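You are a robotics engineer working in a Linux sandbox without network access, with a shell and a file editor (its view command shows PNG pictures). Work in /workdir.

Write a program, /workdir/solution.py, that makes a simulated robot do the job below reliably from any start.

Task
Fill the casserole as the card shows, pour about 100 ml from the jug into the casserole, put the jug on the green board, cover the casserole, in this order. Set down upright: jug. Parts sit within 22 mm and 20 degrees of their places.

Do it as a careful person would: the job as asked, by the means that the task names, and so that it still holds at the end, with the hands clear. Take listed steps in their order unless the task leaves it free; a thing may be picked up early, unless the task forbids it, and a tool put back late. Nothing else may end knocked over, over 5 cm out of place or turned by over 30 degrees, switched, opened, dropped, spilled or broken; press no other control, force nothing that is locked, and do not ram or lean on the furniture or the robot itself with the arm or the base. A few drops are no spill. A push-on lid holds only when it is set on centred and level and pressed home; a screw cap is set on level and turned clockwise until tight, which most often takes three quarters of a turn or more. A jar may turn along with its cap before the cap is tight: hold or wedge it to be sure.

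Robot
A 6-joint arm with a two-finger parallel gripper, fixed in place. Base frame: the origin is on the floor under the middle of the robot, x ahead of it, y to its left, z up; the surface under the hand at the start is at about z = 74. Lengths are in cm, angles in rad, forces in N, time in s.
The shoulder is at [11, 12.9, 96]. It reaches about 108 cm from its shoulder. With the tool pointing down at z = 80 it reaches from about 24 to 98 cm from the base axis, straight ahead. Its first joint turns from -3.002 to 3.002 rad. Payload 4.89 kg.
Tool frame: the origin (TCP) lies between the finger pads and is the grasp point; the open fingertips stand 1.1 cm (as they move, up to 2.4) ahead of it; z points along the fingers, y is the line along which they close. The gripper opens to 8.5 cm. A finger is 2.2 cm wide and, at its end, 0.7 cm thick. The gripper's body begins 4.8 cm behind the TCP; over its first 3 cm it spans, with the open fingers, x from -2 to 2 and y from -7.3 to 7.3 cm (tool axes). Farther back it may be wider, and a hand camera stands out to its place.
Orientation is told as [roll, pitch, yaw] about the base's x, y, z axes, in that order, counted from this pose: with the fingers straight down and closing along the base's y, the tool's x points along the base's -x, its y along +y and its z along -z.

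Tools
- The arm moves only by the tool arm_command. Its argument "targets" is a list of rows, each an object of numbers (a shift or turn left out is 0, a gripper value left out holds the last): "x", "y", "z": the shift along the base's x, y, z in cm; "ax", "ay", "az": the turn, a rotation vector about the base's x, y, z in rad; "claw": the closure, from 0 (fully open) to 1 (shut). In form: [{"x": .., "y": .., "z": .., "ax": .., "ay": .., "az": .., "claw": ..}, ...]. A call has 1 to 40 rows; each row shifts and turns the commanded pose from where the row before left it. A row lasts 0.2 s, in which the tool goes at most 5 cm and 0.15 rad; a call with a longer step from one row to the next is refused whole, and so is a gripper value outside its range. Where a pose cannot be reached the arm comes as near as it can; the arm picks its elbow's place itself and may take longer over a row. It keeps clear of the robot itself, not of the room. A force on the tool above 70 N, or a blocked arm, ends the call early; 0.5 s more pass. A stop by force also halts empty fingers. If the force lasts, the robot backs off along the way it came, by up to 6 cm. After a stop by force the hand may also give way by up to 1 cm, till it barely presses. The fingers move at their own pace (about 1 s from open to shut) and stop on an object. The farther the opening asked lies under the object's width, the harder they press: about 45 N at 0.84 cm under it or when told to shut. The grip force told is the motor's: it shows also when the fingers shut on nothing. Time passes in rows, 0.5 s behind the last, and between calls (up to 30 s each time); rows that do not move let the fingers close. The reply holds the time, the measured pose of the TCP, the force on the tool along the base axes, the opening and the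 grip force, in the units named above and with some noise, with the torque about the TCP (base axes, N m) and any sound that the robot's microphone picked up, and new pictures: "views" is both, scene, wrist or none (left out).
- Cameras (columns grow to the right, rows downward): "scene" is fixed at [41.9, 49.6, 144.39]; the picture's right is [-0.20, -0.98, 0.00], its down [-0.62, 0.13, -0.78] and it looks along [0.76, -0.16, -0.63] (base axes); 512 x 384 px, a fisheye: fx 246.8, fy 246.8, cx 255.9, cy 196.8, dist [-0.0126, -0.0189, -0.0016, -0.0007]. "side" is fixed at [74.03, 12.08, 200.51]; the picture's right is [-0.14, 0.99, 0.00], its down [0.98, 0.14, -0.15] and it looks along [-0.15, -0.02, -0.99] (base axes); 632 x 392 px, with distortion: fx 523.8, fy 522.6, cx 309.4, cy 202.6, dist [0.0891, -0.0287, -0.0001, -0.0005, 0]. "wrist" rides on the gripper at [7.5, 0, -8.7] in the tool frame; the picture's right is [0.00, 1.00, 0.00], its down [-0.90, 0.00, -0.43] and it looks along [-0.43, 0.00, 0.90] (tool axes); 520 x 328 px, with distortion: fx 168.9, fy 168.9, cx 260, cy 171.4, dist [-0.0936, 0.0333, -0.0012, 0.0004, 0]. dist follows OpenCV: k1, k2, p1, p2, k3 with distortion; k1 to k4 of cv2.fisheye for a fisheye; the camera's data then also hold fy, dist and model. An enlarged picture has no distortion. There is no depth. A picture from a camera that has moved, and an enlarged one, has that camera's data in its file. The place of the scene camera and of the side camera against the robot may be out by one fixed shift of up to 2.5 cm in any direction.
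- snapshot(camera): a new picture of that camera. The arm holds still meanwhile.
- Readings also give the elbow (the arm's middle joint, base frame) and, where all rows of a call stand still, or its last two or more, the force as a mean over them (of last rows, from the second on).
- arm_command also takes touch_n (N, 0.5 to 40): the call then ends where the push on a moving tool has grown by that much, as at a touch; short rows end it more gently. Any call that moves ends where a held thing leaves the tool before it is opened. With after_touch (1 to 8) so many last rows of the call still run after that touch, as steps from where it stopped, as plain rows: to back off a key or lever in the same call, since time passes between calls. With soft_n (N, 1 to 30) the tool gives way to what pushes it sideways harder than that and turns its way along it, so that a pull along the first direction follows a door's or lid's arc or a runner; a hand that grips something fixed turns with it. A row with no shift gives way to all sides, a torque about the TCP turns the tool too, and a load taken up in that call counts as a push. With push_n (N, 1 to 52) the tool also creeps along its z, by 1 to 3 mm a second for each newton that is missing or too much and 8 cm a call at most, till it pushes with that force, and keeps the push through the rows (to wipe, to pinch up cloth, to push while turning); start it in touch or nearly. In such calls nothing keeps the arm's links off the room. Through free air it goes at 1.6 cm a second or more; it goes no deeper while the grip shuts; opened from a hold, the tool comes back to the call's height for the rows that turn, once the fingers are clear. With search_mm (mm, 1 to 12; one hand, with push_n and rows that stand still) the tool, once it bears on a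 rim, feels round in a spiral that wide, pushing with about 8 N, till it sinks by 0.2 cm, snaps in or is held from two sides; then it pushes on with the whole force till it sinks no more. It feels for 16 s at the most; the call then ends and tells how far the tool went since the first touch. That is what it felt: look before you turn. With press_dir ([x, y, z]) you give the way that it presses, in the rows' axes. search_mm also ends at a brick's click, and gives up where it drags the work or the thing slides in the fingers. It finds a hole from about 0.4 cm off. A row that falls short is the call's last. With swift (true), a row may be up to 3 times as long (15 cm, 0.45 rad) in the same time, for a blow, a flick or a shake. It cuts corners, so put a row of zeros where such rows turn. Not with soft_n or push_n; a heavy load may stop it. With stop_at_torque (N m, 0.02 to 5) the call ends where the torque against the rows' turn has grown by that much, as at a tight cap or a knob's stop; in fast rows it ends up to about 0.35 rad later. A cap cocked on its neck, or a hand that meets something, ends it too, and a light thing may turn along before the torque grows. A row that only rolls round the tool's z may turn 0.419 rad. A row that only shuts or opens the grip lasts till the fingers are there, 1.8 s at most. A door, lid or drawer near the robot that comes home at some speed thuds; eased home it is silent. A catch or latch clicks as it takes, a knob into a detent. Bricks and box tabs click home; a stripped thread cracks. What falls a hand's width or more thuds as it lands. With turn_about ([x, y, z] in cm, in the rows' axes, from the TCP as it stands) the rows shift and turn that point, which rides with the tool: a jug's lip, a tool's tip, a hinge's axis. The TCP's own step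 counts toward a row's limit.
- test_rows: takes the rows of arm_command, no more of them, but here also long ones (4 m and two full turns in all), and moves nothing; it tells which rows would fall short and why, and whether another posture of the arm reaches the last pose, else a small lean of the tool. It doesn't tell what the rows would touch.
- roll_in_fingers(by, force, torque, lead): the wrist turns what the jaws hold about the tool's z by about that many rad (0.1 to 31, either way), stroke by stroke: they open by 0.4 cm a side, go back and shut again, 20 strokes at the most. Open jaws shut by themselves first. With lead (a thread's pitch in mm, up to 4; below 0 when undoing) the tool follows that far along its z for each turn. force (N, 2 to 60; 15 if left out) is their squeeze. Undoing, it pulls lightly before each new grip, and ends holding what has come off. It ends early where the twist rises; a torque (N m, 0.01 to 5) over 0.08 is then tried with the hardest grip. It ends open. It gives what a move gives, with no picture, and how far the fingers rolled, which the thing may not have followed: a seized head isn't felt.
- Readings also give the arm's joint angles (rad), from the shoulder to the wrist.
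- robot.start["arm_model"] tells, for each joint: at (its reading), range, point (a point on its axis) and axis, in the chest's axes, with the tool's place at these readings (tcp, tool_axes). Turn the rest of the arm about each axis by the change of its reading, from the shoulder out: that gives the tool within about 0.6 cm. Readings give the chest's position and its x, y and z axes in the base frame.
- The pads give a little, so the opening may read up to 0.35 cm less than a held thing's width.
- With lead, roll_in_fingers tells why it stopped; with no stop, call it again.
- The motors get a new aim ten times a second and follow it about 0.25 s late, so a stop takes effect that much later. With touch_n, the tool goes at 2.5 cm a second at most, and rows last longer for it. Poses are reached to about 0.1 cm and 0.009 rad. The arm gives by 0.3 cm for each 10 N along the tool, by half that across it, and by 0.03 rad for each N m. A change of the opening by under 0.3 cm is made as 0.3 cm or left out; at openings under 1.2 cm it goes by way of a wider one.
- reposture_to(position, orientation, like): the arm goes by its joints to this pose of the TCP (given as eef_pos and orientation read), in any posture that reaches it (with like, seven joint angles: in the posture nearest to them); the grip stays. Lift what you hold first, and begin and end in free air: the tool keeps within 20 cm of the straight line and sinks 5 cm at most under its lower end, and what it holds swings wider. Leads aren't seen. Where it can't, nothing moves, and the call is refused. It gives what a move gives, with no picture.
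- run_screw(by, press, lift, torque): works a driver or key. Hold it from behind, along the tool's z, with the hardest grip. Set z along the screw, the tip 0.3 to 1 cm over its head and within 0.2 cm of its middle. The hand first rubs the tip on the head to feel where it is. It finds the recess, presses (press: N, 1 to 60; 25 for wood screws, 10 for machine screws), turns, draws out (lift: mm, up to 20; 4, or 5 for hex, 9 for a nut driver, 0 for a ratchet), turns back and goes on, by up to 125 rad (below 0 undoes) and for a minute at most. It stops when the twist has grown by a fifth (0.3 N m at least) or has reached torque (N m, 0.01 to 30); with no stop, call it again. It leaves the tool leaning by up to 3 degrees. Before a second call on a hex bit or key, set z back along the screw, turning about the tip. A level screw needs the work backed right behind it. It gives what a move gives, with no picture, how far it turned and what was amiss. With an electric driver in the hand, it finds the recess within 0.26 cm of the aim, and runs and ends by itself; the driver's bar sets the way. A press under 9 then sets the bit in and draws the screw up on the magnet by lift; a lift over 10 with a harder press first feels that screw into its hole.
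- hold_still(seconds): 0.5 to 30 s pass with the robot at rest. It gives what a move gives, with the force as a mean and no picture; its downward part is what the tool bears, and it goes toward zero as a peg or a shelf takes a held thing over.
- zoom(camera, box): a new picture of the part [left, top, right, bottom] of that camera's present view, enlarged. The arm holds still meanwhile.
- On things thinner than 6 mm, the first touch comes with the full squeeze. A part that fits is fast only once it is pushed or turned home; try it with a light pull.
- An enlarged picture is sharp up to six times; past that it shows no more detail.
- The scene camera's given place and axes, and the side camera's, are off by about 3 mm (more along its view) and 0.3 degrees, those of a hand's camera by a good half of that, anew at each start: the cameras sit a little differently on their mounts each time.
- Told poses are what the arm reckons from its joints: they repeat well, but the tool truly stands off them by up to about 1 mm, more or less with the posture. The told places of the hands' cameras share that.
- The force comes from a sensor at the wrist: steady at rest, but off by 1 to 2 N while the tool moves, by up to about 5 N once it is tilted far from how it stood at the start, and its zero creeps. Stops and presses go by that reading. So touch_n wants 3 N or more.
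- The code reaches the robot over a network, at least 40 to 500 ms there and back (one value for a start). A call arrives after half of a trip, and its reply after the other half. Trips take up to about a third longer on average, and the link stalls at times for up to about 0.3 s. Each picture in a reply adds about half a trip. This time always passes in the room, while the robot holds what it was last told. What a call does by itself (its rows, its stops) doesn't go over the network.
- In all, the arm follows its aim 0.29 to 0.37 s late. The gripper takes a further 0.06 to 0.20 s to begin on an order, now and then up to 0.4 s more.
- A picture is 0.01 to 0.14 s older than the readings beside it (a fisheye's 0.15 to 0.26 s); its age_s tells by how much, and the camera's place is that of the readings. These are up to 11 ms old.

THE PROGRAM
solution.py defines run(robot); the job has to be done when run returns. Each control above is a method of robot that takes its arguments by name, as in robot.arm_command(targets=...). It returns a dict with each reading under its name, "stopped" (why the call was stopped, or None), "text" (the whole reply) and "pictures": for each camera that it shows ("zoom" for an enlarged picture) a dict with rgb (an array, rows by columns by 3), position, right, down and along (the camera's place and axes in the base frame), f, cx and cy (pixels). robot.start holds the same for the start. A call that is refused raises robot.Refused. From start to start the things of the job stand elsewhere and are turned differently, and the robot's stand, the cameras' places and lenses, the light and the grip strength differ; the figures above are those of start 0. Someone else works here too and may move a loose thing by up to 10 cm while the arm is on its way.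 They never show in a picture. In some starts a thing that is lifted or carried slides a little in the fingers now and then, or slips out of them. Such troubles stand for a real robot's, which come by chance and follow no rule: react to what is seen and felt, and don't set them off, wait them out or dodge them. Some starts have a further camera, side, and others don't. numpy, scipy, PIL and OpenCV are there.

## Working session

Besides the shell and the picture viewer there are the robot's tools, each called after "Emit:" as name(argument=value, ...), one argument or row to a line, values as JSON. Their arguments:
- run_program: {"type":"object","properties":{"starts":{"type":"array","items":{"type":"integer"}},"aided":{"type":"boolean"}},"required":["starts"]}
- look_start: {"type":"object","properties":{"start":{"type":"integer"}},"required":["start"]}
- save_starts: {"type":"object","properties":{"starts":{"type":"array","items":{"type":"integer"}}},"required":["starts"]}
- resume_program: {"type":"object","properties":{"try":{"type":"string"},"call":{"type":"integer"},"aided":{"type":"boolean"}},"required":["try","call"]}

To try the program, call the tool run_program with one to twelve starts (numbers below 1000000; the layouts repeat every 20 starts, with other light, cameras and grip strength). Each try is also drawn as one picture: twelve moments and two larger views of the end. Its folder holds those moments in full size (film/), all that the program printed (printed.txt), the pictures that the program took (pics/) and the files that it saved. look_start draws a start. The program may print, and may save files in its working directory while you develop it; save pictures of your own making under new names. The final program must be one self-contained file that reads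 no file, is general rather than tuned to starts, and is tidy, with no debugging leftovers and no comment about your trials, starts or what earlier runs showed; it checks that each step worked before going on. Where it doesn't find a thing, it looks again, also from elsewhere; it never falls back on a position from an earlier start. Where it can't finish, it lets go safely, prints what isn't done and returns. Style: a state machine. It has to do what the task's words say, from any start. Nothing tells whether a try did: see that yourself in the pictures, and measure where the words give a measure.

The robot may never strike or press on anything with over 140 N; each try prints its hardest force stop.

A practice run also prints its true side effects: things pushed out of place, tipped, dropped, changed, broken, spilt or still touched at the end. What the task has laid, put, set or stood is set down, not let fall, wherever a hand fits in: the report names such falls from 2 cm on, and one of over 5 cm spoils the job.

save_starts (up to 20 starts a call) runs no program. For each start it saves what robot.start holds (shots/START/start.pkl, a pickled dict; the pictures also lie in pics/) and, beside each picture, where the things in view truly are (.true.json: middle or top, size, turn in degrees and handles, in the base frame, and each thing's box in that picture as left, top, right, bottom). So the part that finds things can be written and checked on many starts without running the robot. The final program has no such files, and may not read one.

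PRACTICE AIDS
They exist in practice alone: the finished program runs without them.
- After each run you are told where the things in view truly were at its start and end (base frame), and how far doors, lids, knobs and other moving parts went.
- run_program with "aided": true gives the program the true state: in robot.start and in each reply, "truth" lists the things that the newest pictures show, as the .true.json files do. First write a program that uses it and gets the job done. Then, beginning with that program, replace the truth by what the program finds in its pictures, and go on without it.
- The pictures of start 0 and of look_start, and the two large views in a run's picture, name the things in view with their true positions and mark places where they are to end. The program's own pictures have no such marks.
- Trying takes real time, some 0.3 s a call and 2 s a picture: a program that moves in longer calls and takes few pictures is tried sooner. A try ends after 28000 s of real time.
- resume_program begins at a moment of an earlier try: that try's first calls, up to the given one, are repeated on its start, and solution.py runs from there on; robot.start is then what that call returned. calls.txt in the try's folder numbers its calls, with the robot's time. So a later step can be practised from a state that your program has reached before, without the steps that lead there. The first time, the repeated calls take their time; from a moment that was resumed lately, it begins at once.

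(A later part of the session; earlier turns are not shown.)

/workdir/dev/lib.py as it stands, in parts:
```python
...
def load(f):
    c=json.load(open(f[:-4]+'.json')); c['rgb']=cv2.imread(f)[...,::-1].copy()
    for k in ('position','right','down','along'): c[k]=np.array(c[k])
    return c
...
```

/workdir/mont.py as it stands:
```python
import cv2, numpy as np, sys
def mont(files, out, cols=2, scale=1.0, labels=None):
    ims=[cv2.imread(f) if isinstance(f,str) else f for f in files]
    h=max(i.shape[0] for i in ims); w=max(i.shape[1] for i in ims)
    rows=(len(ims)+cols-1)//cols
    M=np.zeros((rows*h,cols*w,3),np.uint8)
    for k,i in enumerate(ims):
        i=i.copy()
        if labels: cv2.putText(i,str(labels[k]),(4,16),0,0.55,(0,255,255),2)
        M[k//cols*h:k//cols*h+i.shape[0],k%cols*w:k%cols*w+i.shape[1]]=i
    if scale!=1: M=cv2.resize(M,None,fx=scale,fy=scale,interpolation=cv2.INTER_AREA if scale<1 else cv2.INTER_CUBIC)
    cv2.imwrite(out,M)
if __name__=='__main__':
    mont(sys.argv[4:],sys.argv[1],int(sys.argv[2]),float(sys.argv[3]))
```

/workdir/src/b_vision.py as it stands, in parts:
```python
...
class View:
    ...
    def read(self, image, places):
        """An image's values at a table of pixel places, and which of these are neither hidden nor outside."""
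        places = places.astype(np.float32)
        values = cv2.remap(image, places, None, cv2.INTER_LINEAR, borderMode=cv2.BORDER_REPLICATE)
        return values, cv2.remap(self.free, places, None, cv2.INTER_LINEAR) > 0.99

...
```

Emit:
run_program(
  starts=[1,2,7],
  aided=true,
)

```text
start 1: the program ran to its end; ended at 80 s after 50 calls; force stops 0; side effects: cs jug is still touched; picture: runs/008_start1/film.png
truly, at the start (base frame, cm): casserole middle [62.4, 13.7, 78.3], turned -81.0 degrees; seared beef joint middle [41.8, -12.8, 76.7], turned -8.0 degrees; seared beef joint middle [54.5, -15.4, 76.7], turned -14.0 degrees; carrot chunk middle [33.4, -38.3, 76.2], turned 45.0 degrees; carrot chunk middle [39.7, -39.6, 76.2], turned -8.0 degrees; carrot chunk middle [45.9, -40.9, 76.2], turned 132.0 degrees; carrot chunk middle [52.2, -42.2, 76.2], turned 41.0 degrees; carrot chunk middle [34.6, -32.1, 76.2], turned 34.0 degrees; potato half middle [35.9, -26.0, 76.0], turned 80.0 degrees; potato half middle [42.2, -27.2, 76.0], turned 170.0 degrees; potato half middle [48.5, -28.5, 76.0], turned 104.0 degrees; potato half middle [54.7, -29.8, 76.0], turned 24.0 degrees; potato half middle [53.5, -36.0, 76.0], turned 95.0 degrees; peeled shallot middle [40.9, -33.4, 76.4], turned -5.0 degrees; peeled shallot middle [47.2, -34.7, 76.4], turned 76.0 degrees; carrot round middle [37.3, -19.4, 75.4], turned 102.0 degrees
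truly, at the end (base frame, cm): casserole middle [62.4, 13.7, 78.3], turned -81.0 degrees; seared beef joint middle [41.8, -12.8, 76.7], turned -8.0 degrees; seared beef joint middle [54.5, -15.4, 76.7], turned -14.0 degrees; carrot chunk middle [33.4, -38.3, 76.2], turned 45.0 degrees; carrot chunk middle [39.7, -39.6, 76.2], turned -8.0 degrees; carrot chunk middle [45.9, -40.9, 76.2], turned 132.0 degrees; carrot chunk middle [52.2, -42.2, 76.2], turned 41.0 degrees; carrot chunk middle [34.6, -32.1, 76.2], turned 34.0 degrees; potato half middle [35.9, -26.0, 76.0], turned 80.0 degrees; potato half middle [42.2, -27.2, 76.0], turned 170.0 degrees; potato half middle [48.5, -28.5, 76.0], turned 104.0 degrees; potato half middle [54.7, -29.8, 76.0], turned 24.0 degrees; potato half middle [53.5, -36.0, 76.0], turned 95.0 degrees; peeled shallot middle [40.9, -33.4, 76.4], turned -5.0 degrees; peeled shallot middle [47.2, -34.7, 76.4], turned 76.0 degrees; carrot round middle [37.3, -19.4, 75.4], turned 102.0 degrees
Not finished: could not pour the wine.

start 2: the program ran to its end; ended at 55 s after 37 calls; force stops 0; side effects: cs jug is still touched; picture: runs/008_start2/film.png
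truly, at the start (base frame, cm): casserole middle [66.0, -45.1, 78.3], turned -134.0 degrees; seared beef joint middle [23.8, -88.5, 76.7], turned 110.0 degrees; seared beef joint middle [20.1, -76.0, 76.7], turned 104.0 degrees; carrot chunk middle [50.3, -83.9, 76.2], turned 163.0 degrees; carrot chunk middle [48.5, -77.7, 76.2], turned 110.0 degrees; carrot chunk middle [46.7, -71.6, 76.2], turned -110.0 degrees; carrot chunk middle [44.9, -65.5, 76.2], turned 159.0 degrees; carrot chunk middle [44.3, -85.7, 76.2], turned 152.0 degrees; potato half middle [38.2, -87.4, 76.0], turned -162.0 degrees; potato half middle [36.4, -81.3, 76.0], turned -72.0 degrees; potato half middle [34.6, -75.2, 76.0], turned -138.0 degrees; potato half middle [32.8, -69.0, 76.0], turned 142.0 degrees; potato half middle [38.8, -67.2, 76.0], turned -147.0 degrees; peeled shallot middle [42.4, -79.5, 76.4], turned 113.0 degrees; peeled shallot middle [40.6, -73.4, 76.4], turned -166.0 degrees; carrot round middle [31.8, -89.3, 75.4], turned -140.0 degrees
truly, at the end (base frame, cm): casserole middle [66.0, -45.1, 78.3], turned -134.0 degrees; seared beef joint middle [23.8, -88.5, 76.7], turned 110.0 degrees; seared beef joint middle [20.1, -76.0, 76.7], turned 104.0 degrees; carrot chunk middle [50.3, -83.9, 76.2], turned 163.0 degrees; carrot chunk middle [48.5, -77.7, 76.2], turned 110.0 degrees; carrot chunk middle [46.7, -71.6, 76.2], turned -110.0 degrees; carrot chunk middle [44.9, -65.5, 76.2], turned 159.0 degrees; carrot chunk middle [44.3, -85.7, 76.2], turned 152.0 degrees; potato half middle [38.2, -87.4, 76.0], turned -162.0 degrees; potato half middle [36.4, -81.3, 76.0], turned -72.0 degrees; potato half middle [34.6, -75.2, 76.0], turned -138.0 degrees; potato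 half middle [32.8, -69.0, 76.0], turned 142.0 degrees; potato half middle [38.8, -67.2, 76.0], turned -147.0 degrees; peeled shallot middle [42.4, -79.5, 76.4], turned 113.0 degrees; peeled shallot middle [40.6, -73.4, 76.4], turned -166.0 degrees; carrot round middle [31.8, -89.3, 75.4], turned -140.0 degrees
Not finished: there is no room to pour.

start 7: the program ran to its end; ended at 71 s after 45 calls; force stops 0; side effects: cs jug is still touched; picture: runs/008_start7/film.png
truly, at the start (base frame, cm): casserole middle [69.7, 15.0, 78.3], turned -88.0 degrees; seared beef joint middle [52.6, -20.9, 76.7], turned 25.0 degrees; seared beef joint middle [64.7, -16.0, 76.7], turned 20.0 degrees; carrot chunk middle [59.8, -46.8, 76.2], turned 79.0 degrees; carrot chunk middle [65.7, -44.4, 76.2], turned 26.0 degrees; carrot chunk middle [71.6, -42.0, 76.2], turned 165.0 degrees; carrot chunk middle [77.6, -39.6, 76.2], turned 75.0 degrees; carrot chunk middle [57.4, -40.9, 76.2], turned 67.0 degrees; potato half middle [55.0, -35.1, 76.0], turned 113.0 degrees; potato half middle [61.0, -32.7, 76.0], turned -156.0 degrees; potato half middle [66.9, -30.3, 76.0], turned 138.0 degrees; potato half middle [72.8, -27.9, 76.0], turned 58.0 degrees; potato half middle [75.2, -33.7, 76.0], turned 129.0 degrees; peeled shallot middle [63.3, -38.5, 76.4], turned 29.0 degrees; peeled shallot middle [69.3, -36.1, 76.4], turned 109.0 degrees; carrot round middle [52.5, -28.9, 75.4], turned 135.0 degrees
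truly, at the end (base frame, cm): casserole middle [69.7, 15.0, 78.3], turned -88.0 degrees; seared beef joint middle [52.6, -20.9, 76.7], turned 25.0 degrees; seared beef joint middle [64.7, -16.0, 76.7], turned 20.0 degrees; carrot chunk middle [59.8, -46.8, 76.2], turned 79.0 degrees; carrot chunk middle [65.7, -44.4, 76.2], turned 26.0 degrees; carrot chunk middle [71.6, -42.0, 76.2], turned 165.0 degrees; carrot chunk middle [77.6, -39.6, 76.2], turned 75.0 degrees; carrot chunk middle [57.4, -40.9, 76.2], turned 67.0 degrees; potato half middle [55.0, -35.1, 76.0], turned 113.0 degrees; potato half middle [61.0, -32.7, 76.0], turned -156.0 degrees; potato half middle [66.9, -30.3, 76.0], turned 138.0 degrees; potato half middle [72.8, -27.9, 76.0], turned 58.0 degrees; potato half middle [75.2, -33.7, 76.0], turned 129.0 degrees; peeled shallot middle [63.3, -38.5, 76.4], turned 29.0 degrees; peeled shallot middle [69.3, -36.1, 76.4], turned 109.0 degrees; carrot round middle [52.5, -28.9, 75.4], turned 135.0 degrees
Not finished: could not pour the wine.
```

```bash
cd /workdir; sed -n '/STATE take_jug/,$p' runs/008_start1/log.txt | cut -c1-150 | head -48; for i in 2 7; do grep -E 'wine|fit_jug|track|card|DIST' runs/008_start$i/log.txt | cut -c1-110 | head -9; done; python - <<'E'
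exec(open('dev/lib.py').read())
ims=[]
for r in (1,2,7):
    d=pickle.load(open(f'runs/008_start{r}/data.pkl','rb'))['log']
    k=[i for i,e in enumerate(d) if e['by']=='take_jug']
    ims+=[d[i]['pic']['rgb'][...,::-1] for i in [k[0],k[1],min(k[1]+1,len(d)-1)]]
mont(ims,'v/a.png',3,.8)
E
```

```text
  25.1 STATE take_jug
  25.1 STATE search_jug_and_lid
  31.1   # [ 51.31  26.83 115.27] y30 p-0 r0 w8.51/8.51 0.1N [-0.1 -0.3  0.1] 
  31.1    pic 8 lookouts
  31.1      spot_lid -> [[58.01 56.03], [92.51  9.53]]
  31.1    pic 9 search_jug_and_lid
  31.1      fit_lid -> [58.1  56.12] z74.09 y0 q0.99
  31.1      spot_jug -> [[46.21 35.83], [ 54.01 -10.37]]
  31.1    pic 10 search_jug_and_lid
  31.1      fit_wine -> [46.  37.1] z74.09 yNone q0.85
  31.1 STATE decide
  31.1 STATE take_jug
  35.3   # [50.25 40.87 90.89] y43 p-12 r0 w8.51/8.51 0.1N [-0.4 -0.1 -0.5] 
  35.3    pic 11 take_jug
  35.3      fit_jug -> [46.09 35.42] z74.09 y93 q0.49
  35.3 STATE search_jug_and_lid
  38.3   # [ 51.34  26.76 115.19] y31 p0 r-0 w8.51/8.51 0.0N [0.1 0.  0.1] 
  38.3    pic 12 lookouts
  38.3      spot_lid -> [[58.01 56.02], [92.81  8.32]]
  38.3      spot_jug -> [[45.91 36.12], [16.21 43.62], [ 55.81 -10.98]]
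  38.3    pic 13 search_jug_and_lid
  38.3      fit_wine -> [46.13 37.09] z74.09 yNone q0.88
  38.3 STATE decide
  38.3 STATE take_jug
  41.9   # [51.56 35.68 90.91] y-14 p-12 r0 w8.51/8.51 0.1N [ 0.4  0.1 -0.4] 
  41.9    pic 14 take_jug
  41.9      fit_jug -> [46.19 35.17] z74.09 y94 q0.74
  45.9   # [45.86 41.56 88.08] y-86 p45 r0 w8.51/8.51 0.0N [-0.5  0.3 -0.5] 
  47.1   # [45.76 41.51 86.02] y-86 p45 r0 w8.51/8.51 0.1N [-1.   0.2 -0.7] 
  47.1    pic 15 take_jug
  47.1      fit_wine -> [46.25 35.36] z74.09 yNone q0.97
  47.1      wine_level -> [73.85, 123.92]
  52.0   # [46.13 35.27 79.73] y-86 p45 r-0 w8.51/8.51 0.1N [-0.8  0.5 -0.3] 
  54.1   # [46.14 35.29 79.75] y-86 p45 r-0 w5.31/4.30 31.8N [-0.5  0.6 -0.2] 
  56.7   # [46.13 35.14 90.41] y-86 p45 r0 w5.31/4.30 30.8N [-0.7  0.1 -3.5] 
  56.7 STATE decide
  56.7 STATE pour
  61.3   # [62.38 11.85 90.34] y-81 p45 r-0 w5.31/4.30 31.5N [-0.7  0.1 -2.9] 
  61.3    pic 16 pour
  61.3      track_pot -> [51.    6.25] z74.09 y-80 q0.64
  61.3 STATE pour
  65.5   # [51.32  4.51 90.45] y-80 p45 r0 w5.31/4.30 31.6N [-0.6  0.4 -2.7] 
  65.5    pic 17 pour
  65.5      track_pot -> None
  65.5 STATE pour
  67.8   # [51.25  4.59 90.37] y-80 p45 r0 w5.31/4.30 31.8N [-0.6 -0.1 -2.7] 
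  67.8    pic 18 pour
  67.8      track_pot -> None
   4.4 STATE find_card
   6.2    pic 3 find_card
   6.2      find_card -> [ 75.94 -58.15] z74.20 y-44 q1.00
   8.7      track_pot -> [ 65.87 -45.21] z74.20 y-135 q1.00
  27.3      fit_wine -> [ 59.45 -24.72] z74.06 yNone q1.00
  30.4      fit_jug -> [ 59.71 -24.79] z74.06 y131 q1.00
  34.3      fit_wine -> [ 59.9  -25.03] z74.06 yNone q0.94
  34.3      wine_level -> [74.18, 121.69]
  48.2      track_pot -> [ 69.65 -57.4 ] z74.06 y-134 q0.58
   4.6 STATE find_card
   7.0    pic 3 find_card
   7.0      find_card -> [85.57 12.62] z73.88 y-1 q1.00
   9.8      track_pot -> [69.65 15.04] z73.88 y-88 q0.99
  29.6      fit_wine -> [49.19 35.33] z74.00 yNone q1.00
  33.7      fit_jug -> [49.61 34.5 ] z74.00 y225 q1.00
  38.2      fit_wine -> [49.65 34.56] z74.00 yNone q0.76
  38.2      wine_level -> [74.04, 120.21]
  52.2      track_pot -> [77.5  27.79] z74.00 y-88 q0.58
```

View /workdir/v/a.png

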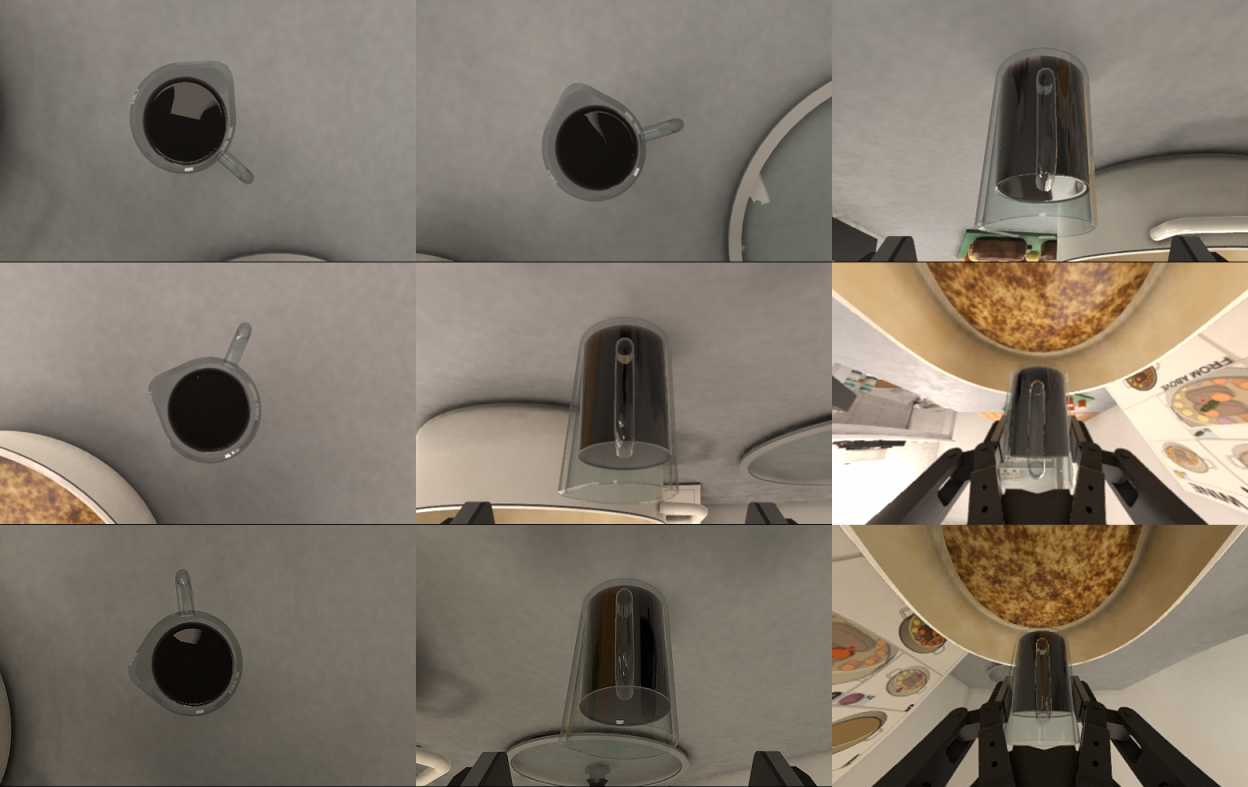

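```bash
cd /workdir && ls && cat mk.sh && cat src/a_head.py
```

```text
__pycache__
dev
mk.sh
mont.py
pics
runs
shots
solution.py
src
start0
v
#!/bin/bash
# mk.sh [final | extra dev file]
cd /workdir
if [ "$1" = final ]; then cat src/*.py > solution.py; else cat src/*.py dev/tail.py $1 > solution.py; fi
python -m py_compile solution.py && wc -l solution.py
"""Fill the casserole as the card shows, pour in 100 ml, put the jug on the board and put the lid on.

A state machine that works from the hand's camera, the wrist force and the grip width.
Lengths are in cm, angles in rad, volumes in ml.
"""
import itertools
from collections import Counter, namedtuple
from operator import itemgetter

import cv2
import numpy as np
from scipy.ndimage import gaussian_filter1d
from scipy.spatial.transform import Rotation

# ---------------------------------------------------------------- the things and the recipe

TABLE_GUESS = 74.0
BOARD_SIZE, BOARD_TOP = (31.5, 25.0), 0.8
POT_FLOOR, POT_HEIGHT, POT_INNER, POT_OUTER, POT_HANDLE = 0.53, 8.5, 12.45, 13.0, 17.2
CARD_WIDTH, CARD_HEIGHT, CARD_LEAN = 42.0, 29.7, np.radians(30)
LID_OUTER, LID_INNER, LID_RING, LID_SKIRT = 13.1, 12.0, 1.05, 0.6
KNOB_RADIUS, KNOB_UNDER, KNOB_TOP = 2.0, 4.5, 5.7
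JUG_OUTER, JUG_BORE, JUG_FLOOR, JUG_HEIGHT, JUG_SPOUT, JUG_HANDLE = 2.75, 2.43, 0.5, 9.0, 3.5, 5.35
POUR_ML, MOST_TILT = 100.0, np.radians(92)
JUG_GRIP = 5.6
RELEASE = 0.6

# A colour against the table's grey: hue and its spread (degrees), least chroma, range of chroma times brightness.
Colour = namedtuple('Colour', 'hue spread chroma vivid', defaults=((-1, 9),))
GREEN, WARM = Colour(-139, 17, .24), Colour(-58, 40, .13)
ORANGE = Colour(-39, 17, .52, (.22, 9))

# half: half length and width; profile: (height, scale) of its sections; square: their superellipse power;
# tips: the fingertips' height over its foot when it is taken; squeeze: how far under its width the grip is set.
Kind = namedtuple('Kind', 'name half profile square colour tips squeeze oriented')
BEEF = Kind('beef joint', (5.0, 2.5), ((0, .9), (.9, 1), (2.8, 1), (3.8, .86)), 3.6,
            Colour(-27, 21, .15, (.02, .4)), 1.2, .6, True)
CHUNK = Kind('carrot chunk', (1.47, 1.47), ((0, 1), (2.8, .92)), 2, ORANGE, .5, .42, False)
POTATO = Kind('potato half', (1.9, 1.6), ((0, .95), (.5, 1), (1.1, .96), (1.7, .8), (2.2, .52), (2.5, .2)), 2,
              Colour(-79, 9, .42, (.1, 9)), .25, .45, True)
SHALLOT = Kind('shallot', (1.53, 1.53), ((0, .45), (.5, .82), (1, .97), (1.5, 1), (2.1, .9), (2.7, .62), (3.3, .18)), 2,
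               Colour(26, 25, .28, (.02, 9)), .5, .43, False)
ROUND = Kind('carrot round', (1.83, 1.83), ((0, 1), (1.2, .98)), 2, ORANGE, .25, .42, False)
HERB = Kind('herb bundle', (3.2, .85), ((0, .9), (.9, 1)), 3, Colour(-99, 13, .25, (.02, 9)), .25, .35, True)
KINDS = (BEEF, CHUNK, POTATO, SHALLOT, ROUND, HERB)

# A place in the casserole as the card's plan has it: x to the right handle, y towards the card.
Place = namedtuple('Place', 'kind x y rise yaw')


def ring(kind, degrees):
    angle = np.radians(degrees)
    return Place(kind, 8.9 * np.cos(angle), 8.9 * np.sin(angle), 0.0, angle)


RECIPE = ([Place(BEEF, 0.0, y, 0.0, 0.0) for y in (3.3, -3.3)]
          + [ring(CHUNK, degrees) for degrees in (120, 150, 180, 210, 240)]
          + [ring(POTATO, degrees) for degrees in (60, 30, 0, -30, -60)]
          + [ring(SHALLOT, degrees) for degrees in (90, 270)]
          + [Place(ROUND, 2.2, 3.15, 3.8, 0.0), Place(ROUND, -2.3, -3.15, 3.8, np.radians(40)),
             Place(HERB, 1.9, -3.15, 3.8, np.radians(40))])

# A thing as it was seen: where it stands, the height of its foot, its turn and how well it was seen (0 to 1).
Spot = namedtuple('Spot', 'xy z yaw quality')
Piece = namedtuple('Piece', 'kind xy z yaw quality')
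# The TCP's place and the hand's heading; with the fingers down, pitch tips them forward and roll to the left.
Pose = namedtuple('Pose', 'xyz yaw pitch roll', defaults=(0.0, 0.0))


class Unfinished(Exception):
    """A step cannot be completed."""


class Disturbed(Exception):
    """A step did not go as planned; the job takes stock and tries again."""


# ---------------------------------------------------------------- geometry

UP = np.array([0.0, 0.0, 1.0])
FINGERS_DOWN = np.diag([-1.0, 1.0, -1.0])


def turn(vector):
    return Rotation.from_rotvec(vector).as_matrix()


def heading(angle):
    return np.array([np.cos(angle), np.sin(angle), 0.0])


def bearing(vector):
    return float(np.arctan2(vector[1], vector[0]))


def wrap(angle, period=2 * np.pi):
    return (angle + period / 2) % period - period / 2


def at(xy, z):
    return np.array([xy[0], xy[1], z], float)


def distance(a, b):
    return float(np.hypot(a[0] - b[0], a[1] - b[1]))


def tool_axes(pose):
    return Rotation.from_euler('ZXY', [pose.yaw, pose.roll, -pose.pitch]).as_matrix() @ FINGERS_DOWN


def shifted(pose, shift):
    return pose._replace(xyz=pose.xyz + shift)


def between(first, last, part):
    return Pose(*[a + (b - a) * part for a, b in zip(first, last)])


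def circle(xy, z, radius, count=48):
    angle = np.linspace(0, 2 * np.pi, count, endpoint=False)
    return np.c_[xy[0] + radius * np.cos(angle), xy[1] + radius * np.sin(angle), np.full(count, z)]


def name_of(place):
    return f'the {place.kind.name} for place {RECIPE.index(place) + 1}'


def height(kind):
    return kind.profile[-1][0]


def piece_points(kind, xy, z, yaw):
    """Points on the surface of a piece that stands upright."""
    unit = circle((0, 0), 0, 1, 32)[:, :2]
    section = np.sign(unit) * np.abs(unit) ** (2 / kind.square) * kind.half
    points = np.vstack([np.c_[section * scale, np.full(len(section), rise)] for rise, scale in kind.profile])
    return points @ turn(yaw * UP).T + at(xy, z)


def block_gap(points, xy, low, high, half, yaw=0.0, corner=None):
    """How far points lie outside an upright block with rounded corners; below zero within it."""
    corner = half[1] if corner is None else corner
    flat = np.abs((points[..., :2] - xy) @ turn(yaw * UP)[:2, :2]) - np.array(half) + corner
    aside = np.linalg.norm(np.maximum(flat, 0), axis=-1) + np.minimum(flat.max(-1), 0) - corner
    return corner_gap(aside, np.maximum(low - points[..., 2], points[..., 2] - high))


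def corner_gap(aside, above):
    return np.hypot(np.maximum(aside, 0), np.maximum(above, 0)) + np.minimum(np.maximum(aside, above), 0)


def piece_gap(piece, points):
    kind = piece.kind
    return block_gap(points, piece.xy, piece.z, piece.z + height(kind), kind.half, piece.yaw, min(kind.half[1], 1.9))


def card_corners(xy, z, yaw):
    """The card's corners, from the middle of its lower edge and the direction in which it is read."""
    across = heading(yaw + np.pi / 2) * CARD_WIDTH / 2
    rise = CARD_HEIGHT * (heading(yaw) * np.sin(CARD_LEAN) + UP * np.cos(CARD_LEAN))
    return at(xy, z) + np.array([across, -across, rise - across, rise + across])


def fingertip(width):
    """How far the fingertips stand ahead of the TCP; they swing forward as they close."""
    return 1.1 + 0.925 * (np.sqrt(5.715 ** 2 - (width / 2 - 0.49) ** 2) - 4.304)


def finger_balls(width):
    """One finger as balls (x, y, z, radius) in the tool frame."""
    half, tip = width / 2, fingertip(width)
    pad = [(x, half + .35, tip - back, .35) for x in (-.75, 0, .75) for back in (.35, 1.2, 2.2, 3.3)]
    links = [(0, half + .7, tip - 1.9, .55), (0, half + .9, tip - 3.4, .7), (0, 4.6 + .15 * width, -8.2, 1.1)]
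    for x in (-.7, .7):
        links += [(x, half + .9, tip - 4.6, .8), (x, half + 2.3, tip - 5.2, .8), (x, half + 2.5, tip - 7, .8)]
    return np.array(pad + links)


def hand_balls(width):
    """The whole hand with its camera and the wrist as balls in the tool frame."""
    finger = finger_balls(width)
    body = [(0, 0, -9.8, 3.8), (0, 0, -13, 4), (0, 0, -18, 4.6), (0, 0, -24, 5.5), (7.8, 0, -9.6, 2.5)]
    return np.vstack([finger, finger * [1, -1, 1, 1], body])



def jug_holds(tilt):
    """How much stays in the jug at a tilt."""
    across = np.linspace(-1, 1, 201)
    depths = np.maximum(JUG_HEIGHT - JUG_FLOOR - (across + 1) * JUG_BORE * np.tan(min(tilt, 1.57)), 0)
    return np.pi * JUG_BORE ** 2 * np.average(depths, weights=np.sqrt(1 - across ** 2))


def tilt_for(ml):
    """The tilt at which so much stays in the jug."""
    tilts = np.linspace(np.pi / 2, 0, 181)
    return MOST_TILT if ml < 1 else float(np.interp(ml, [jug_holds(tilt) for tilt in tilts], tilts))
```

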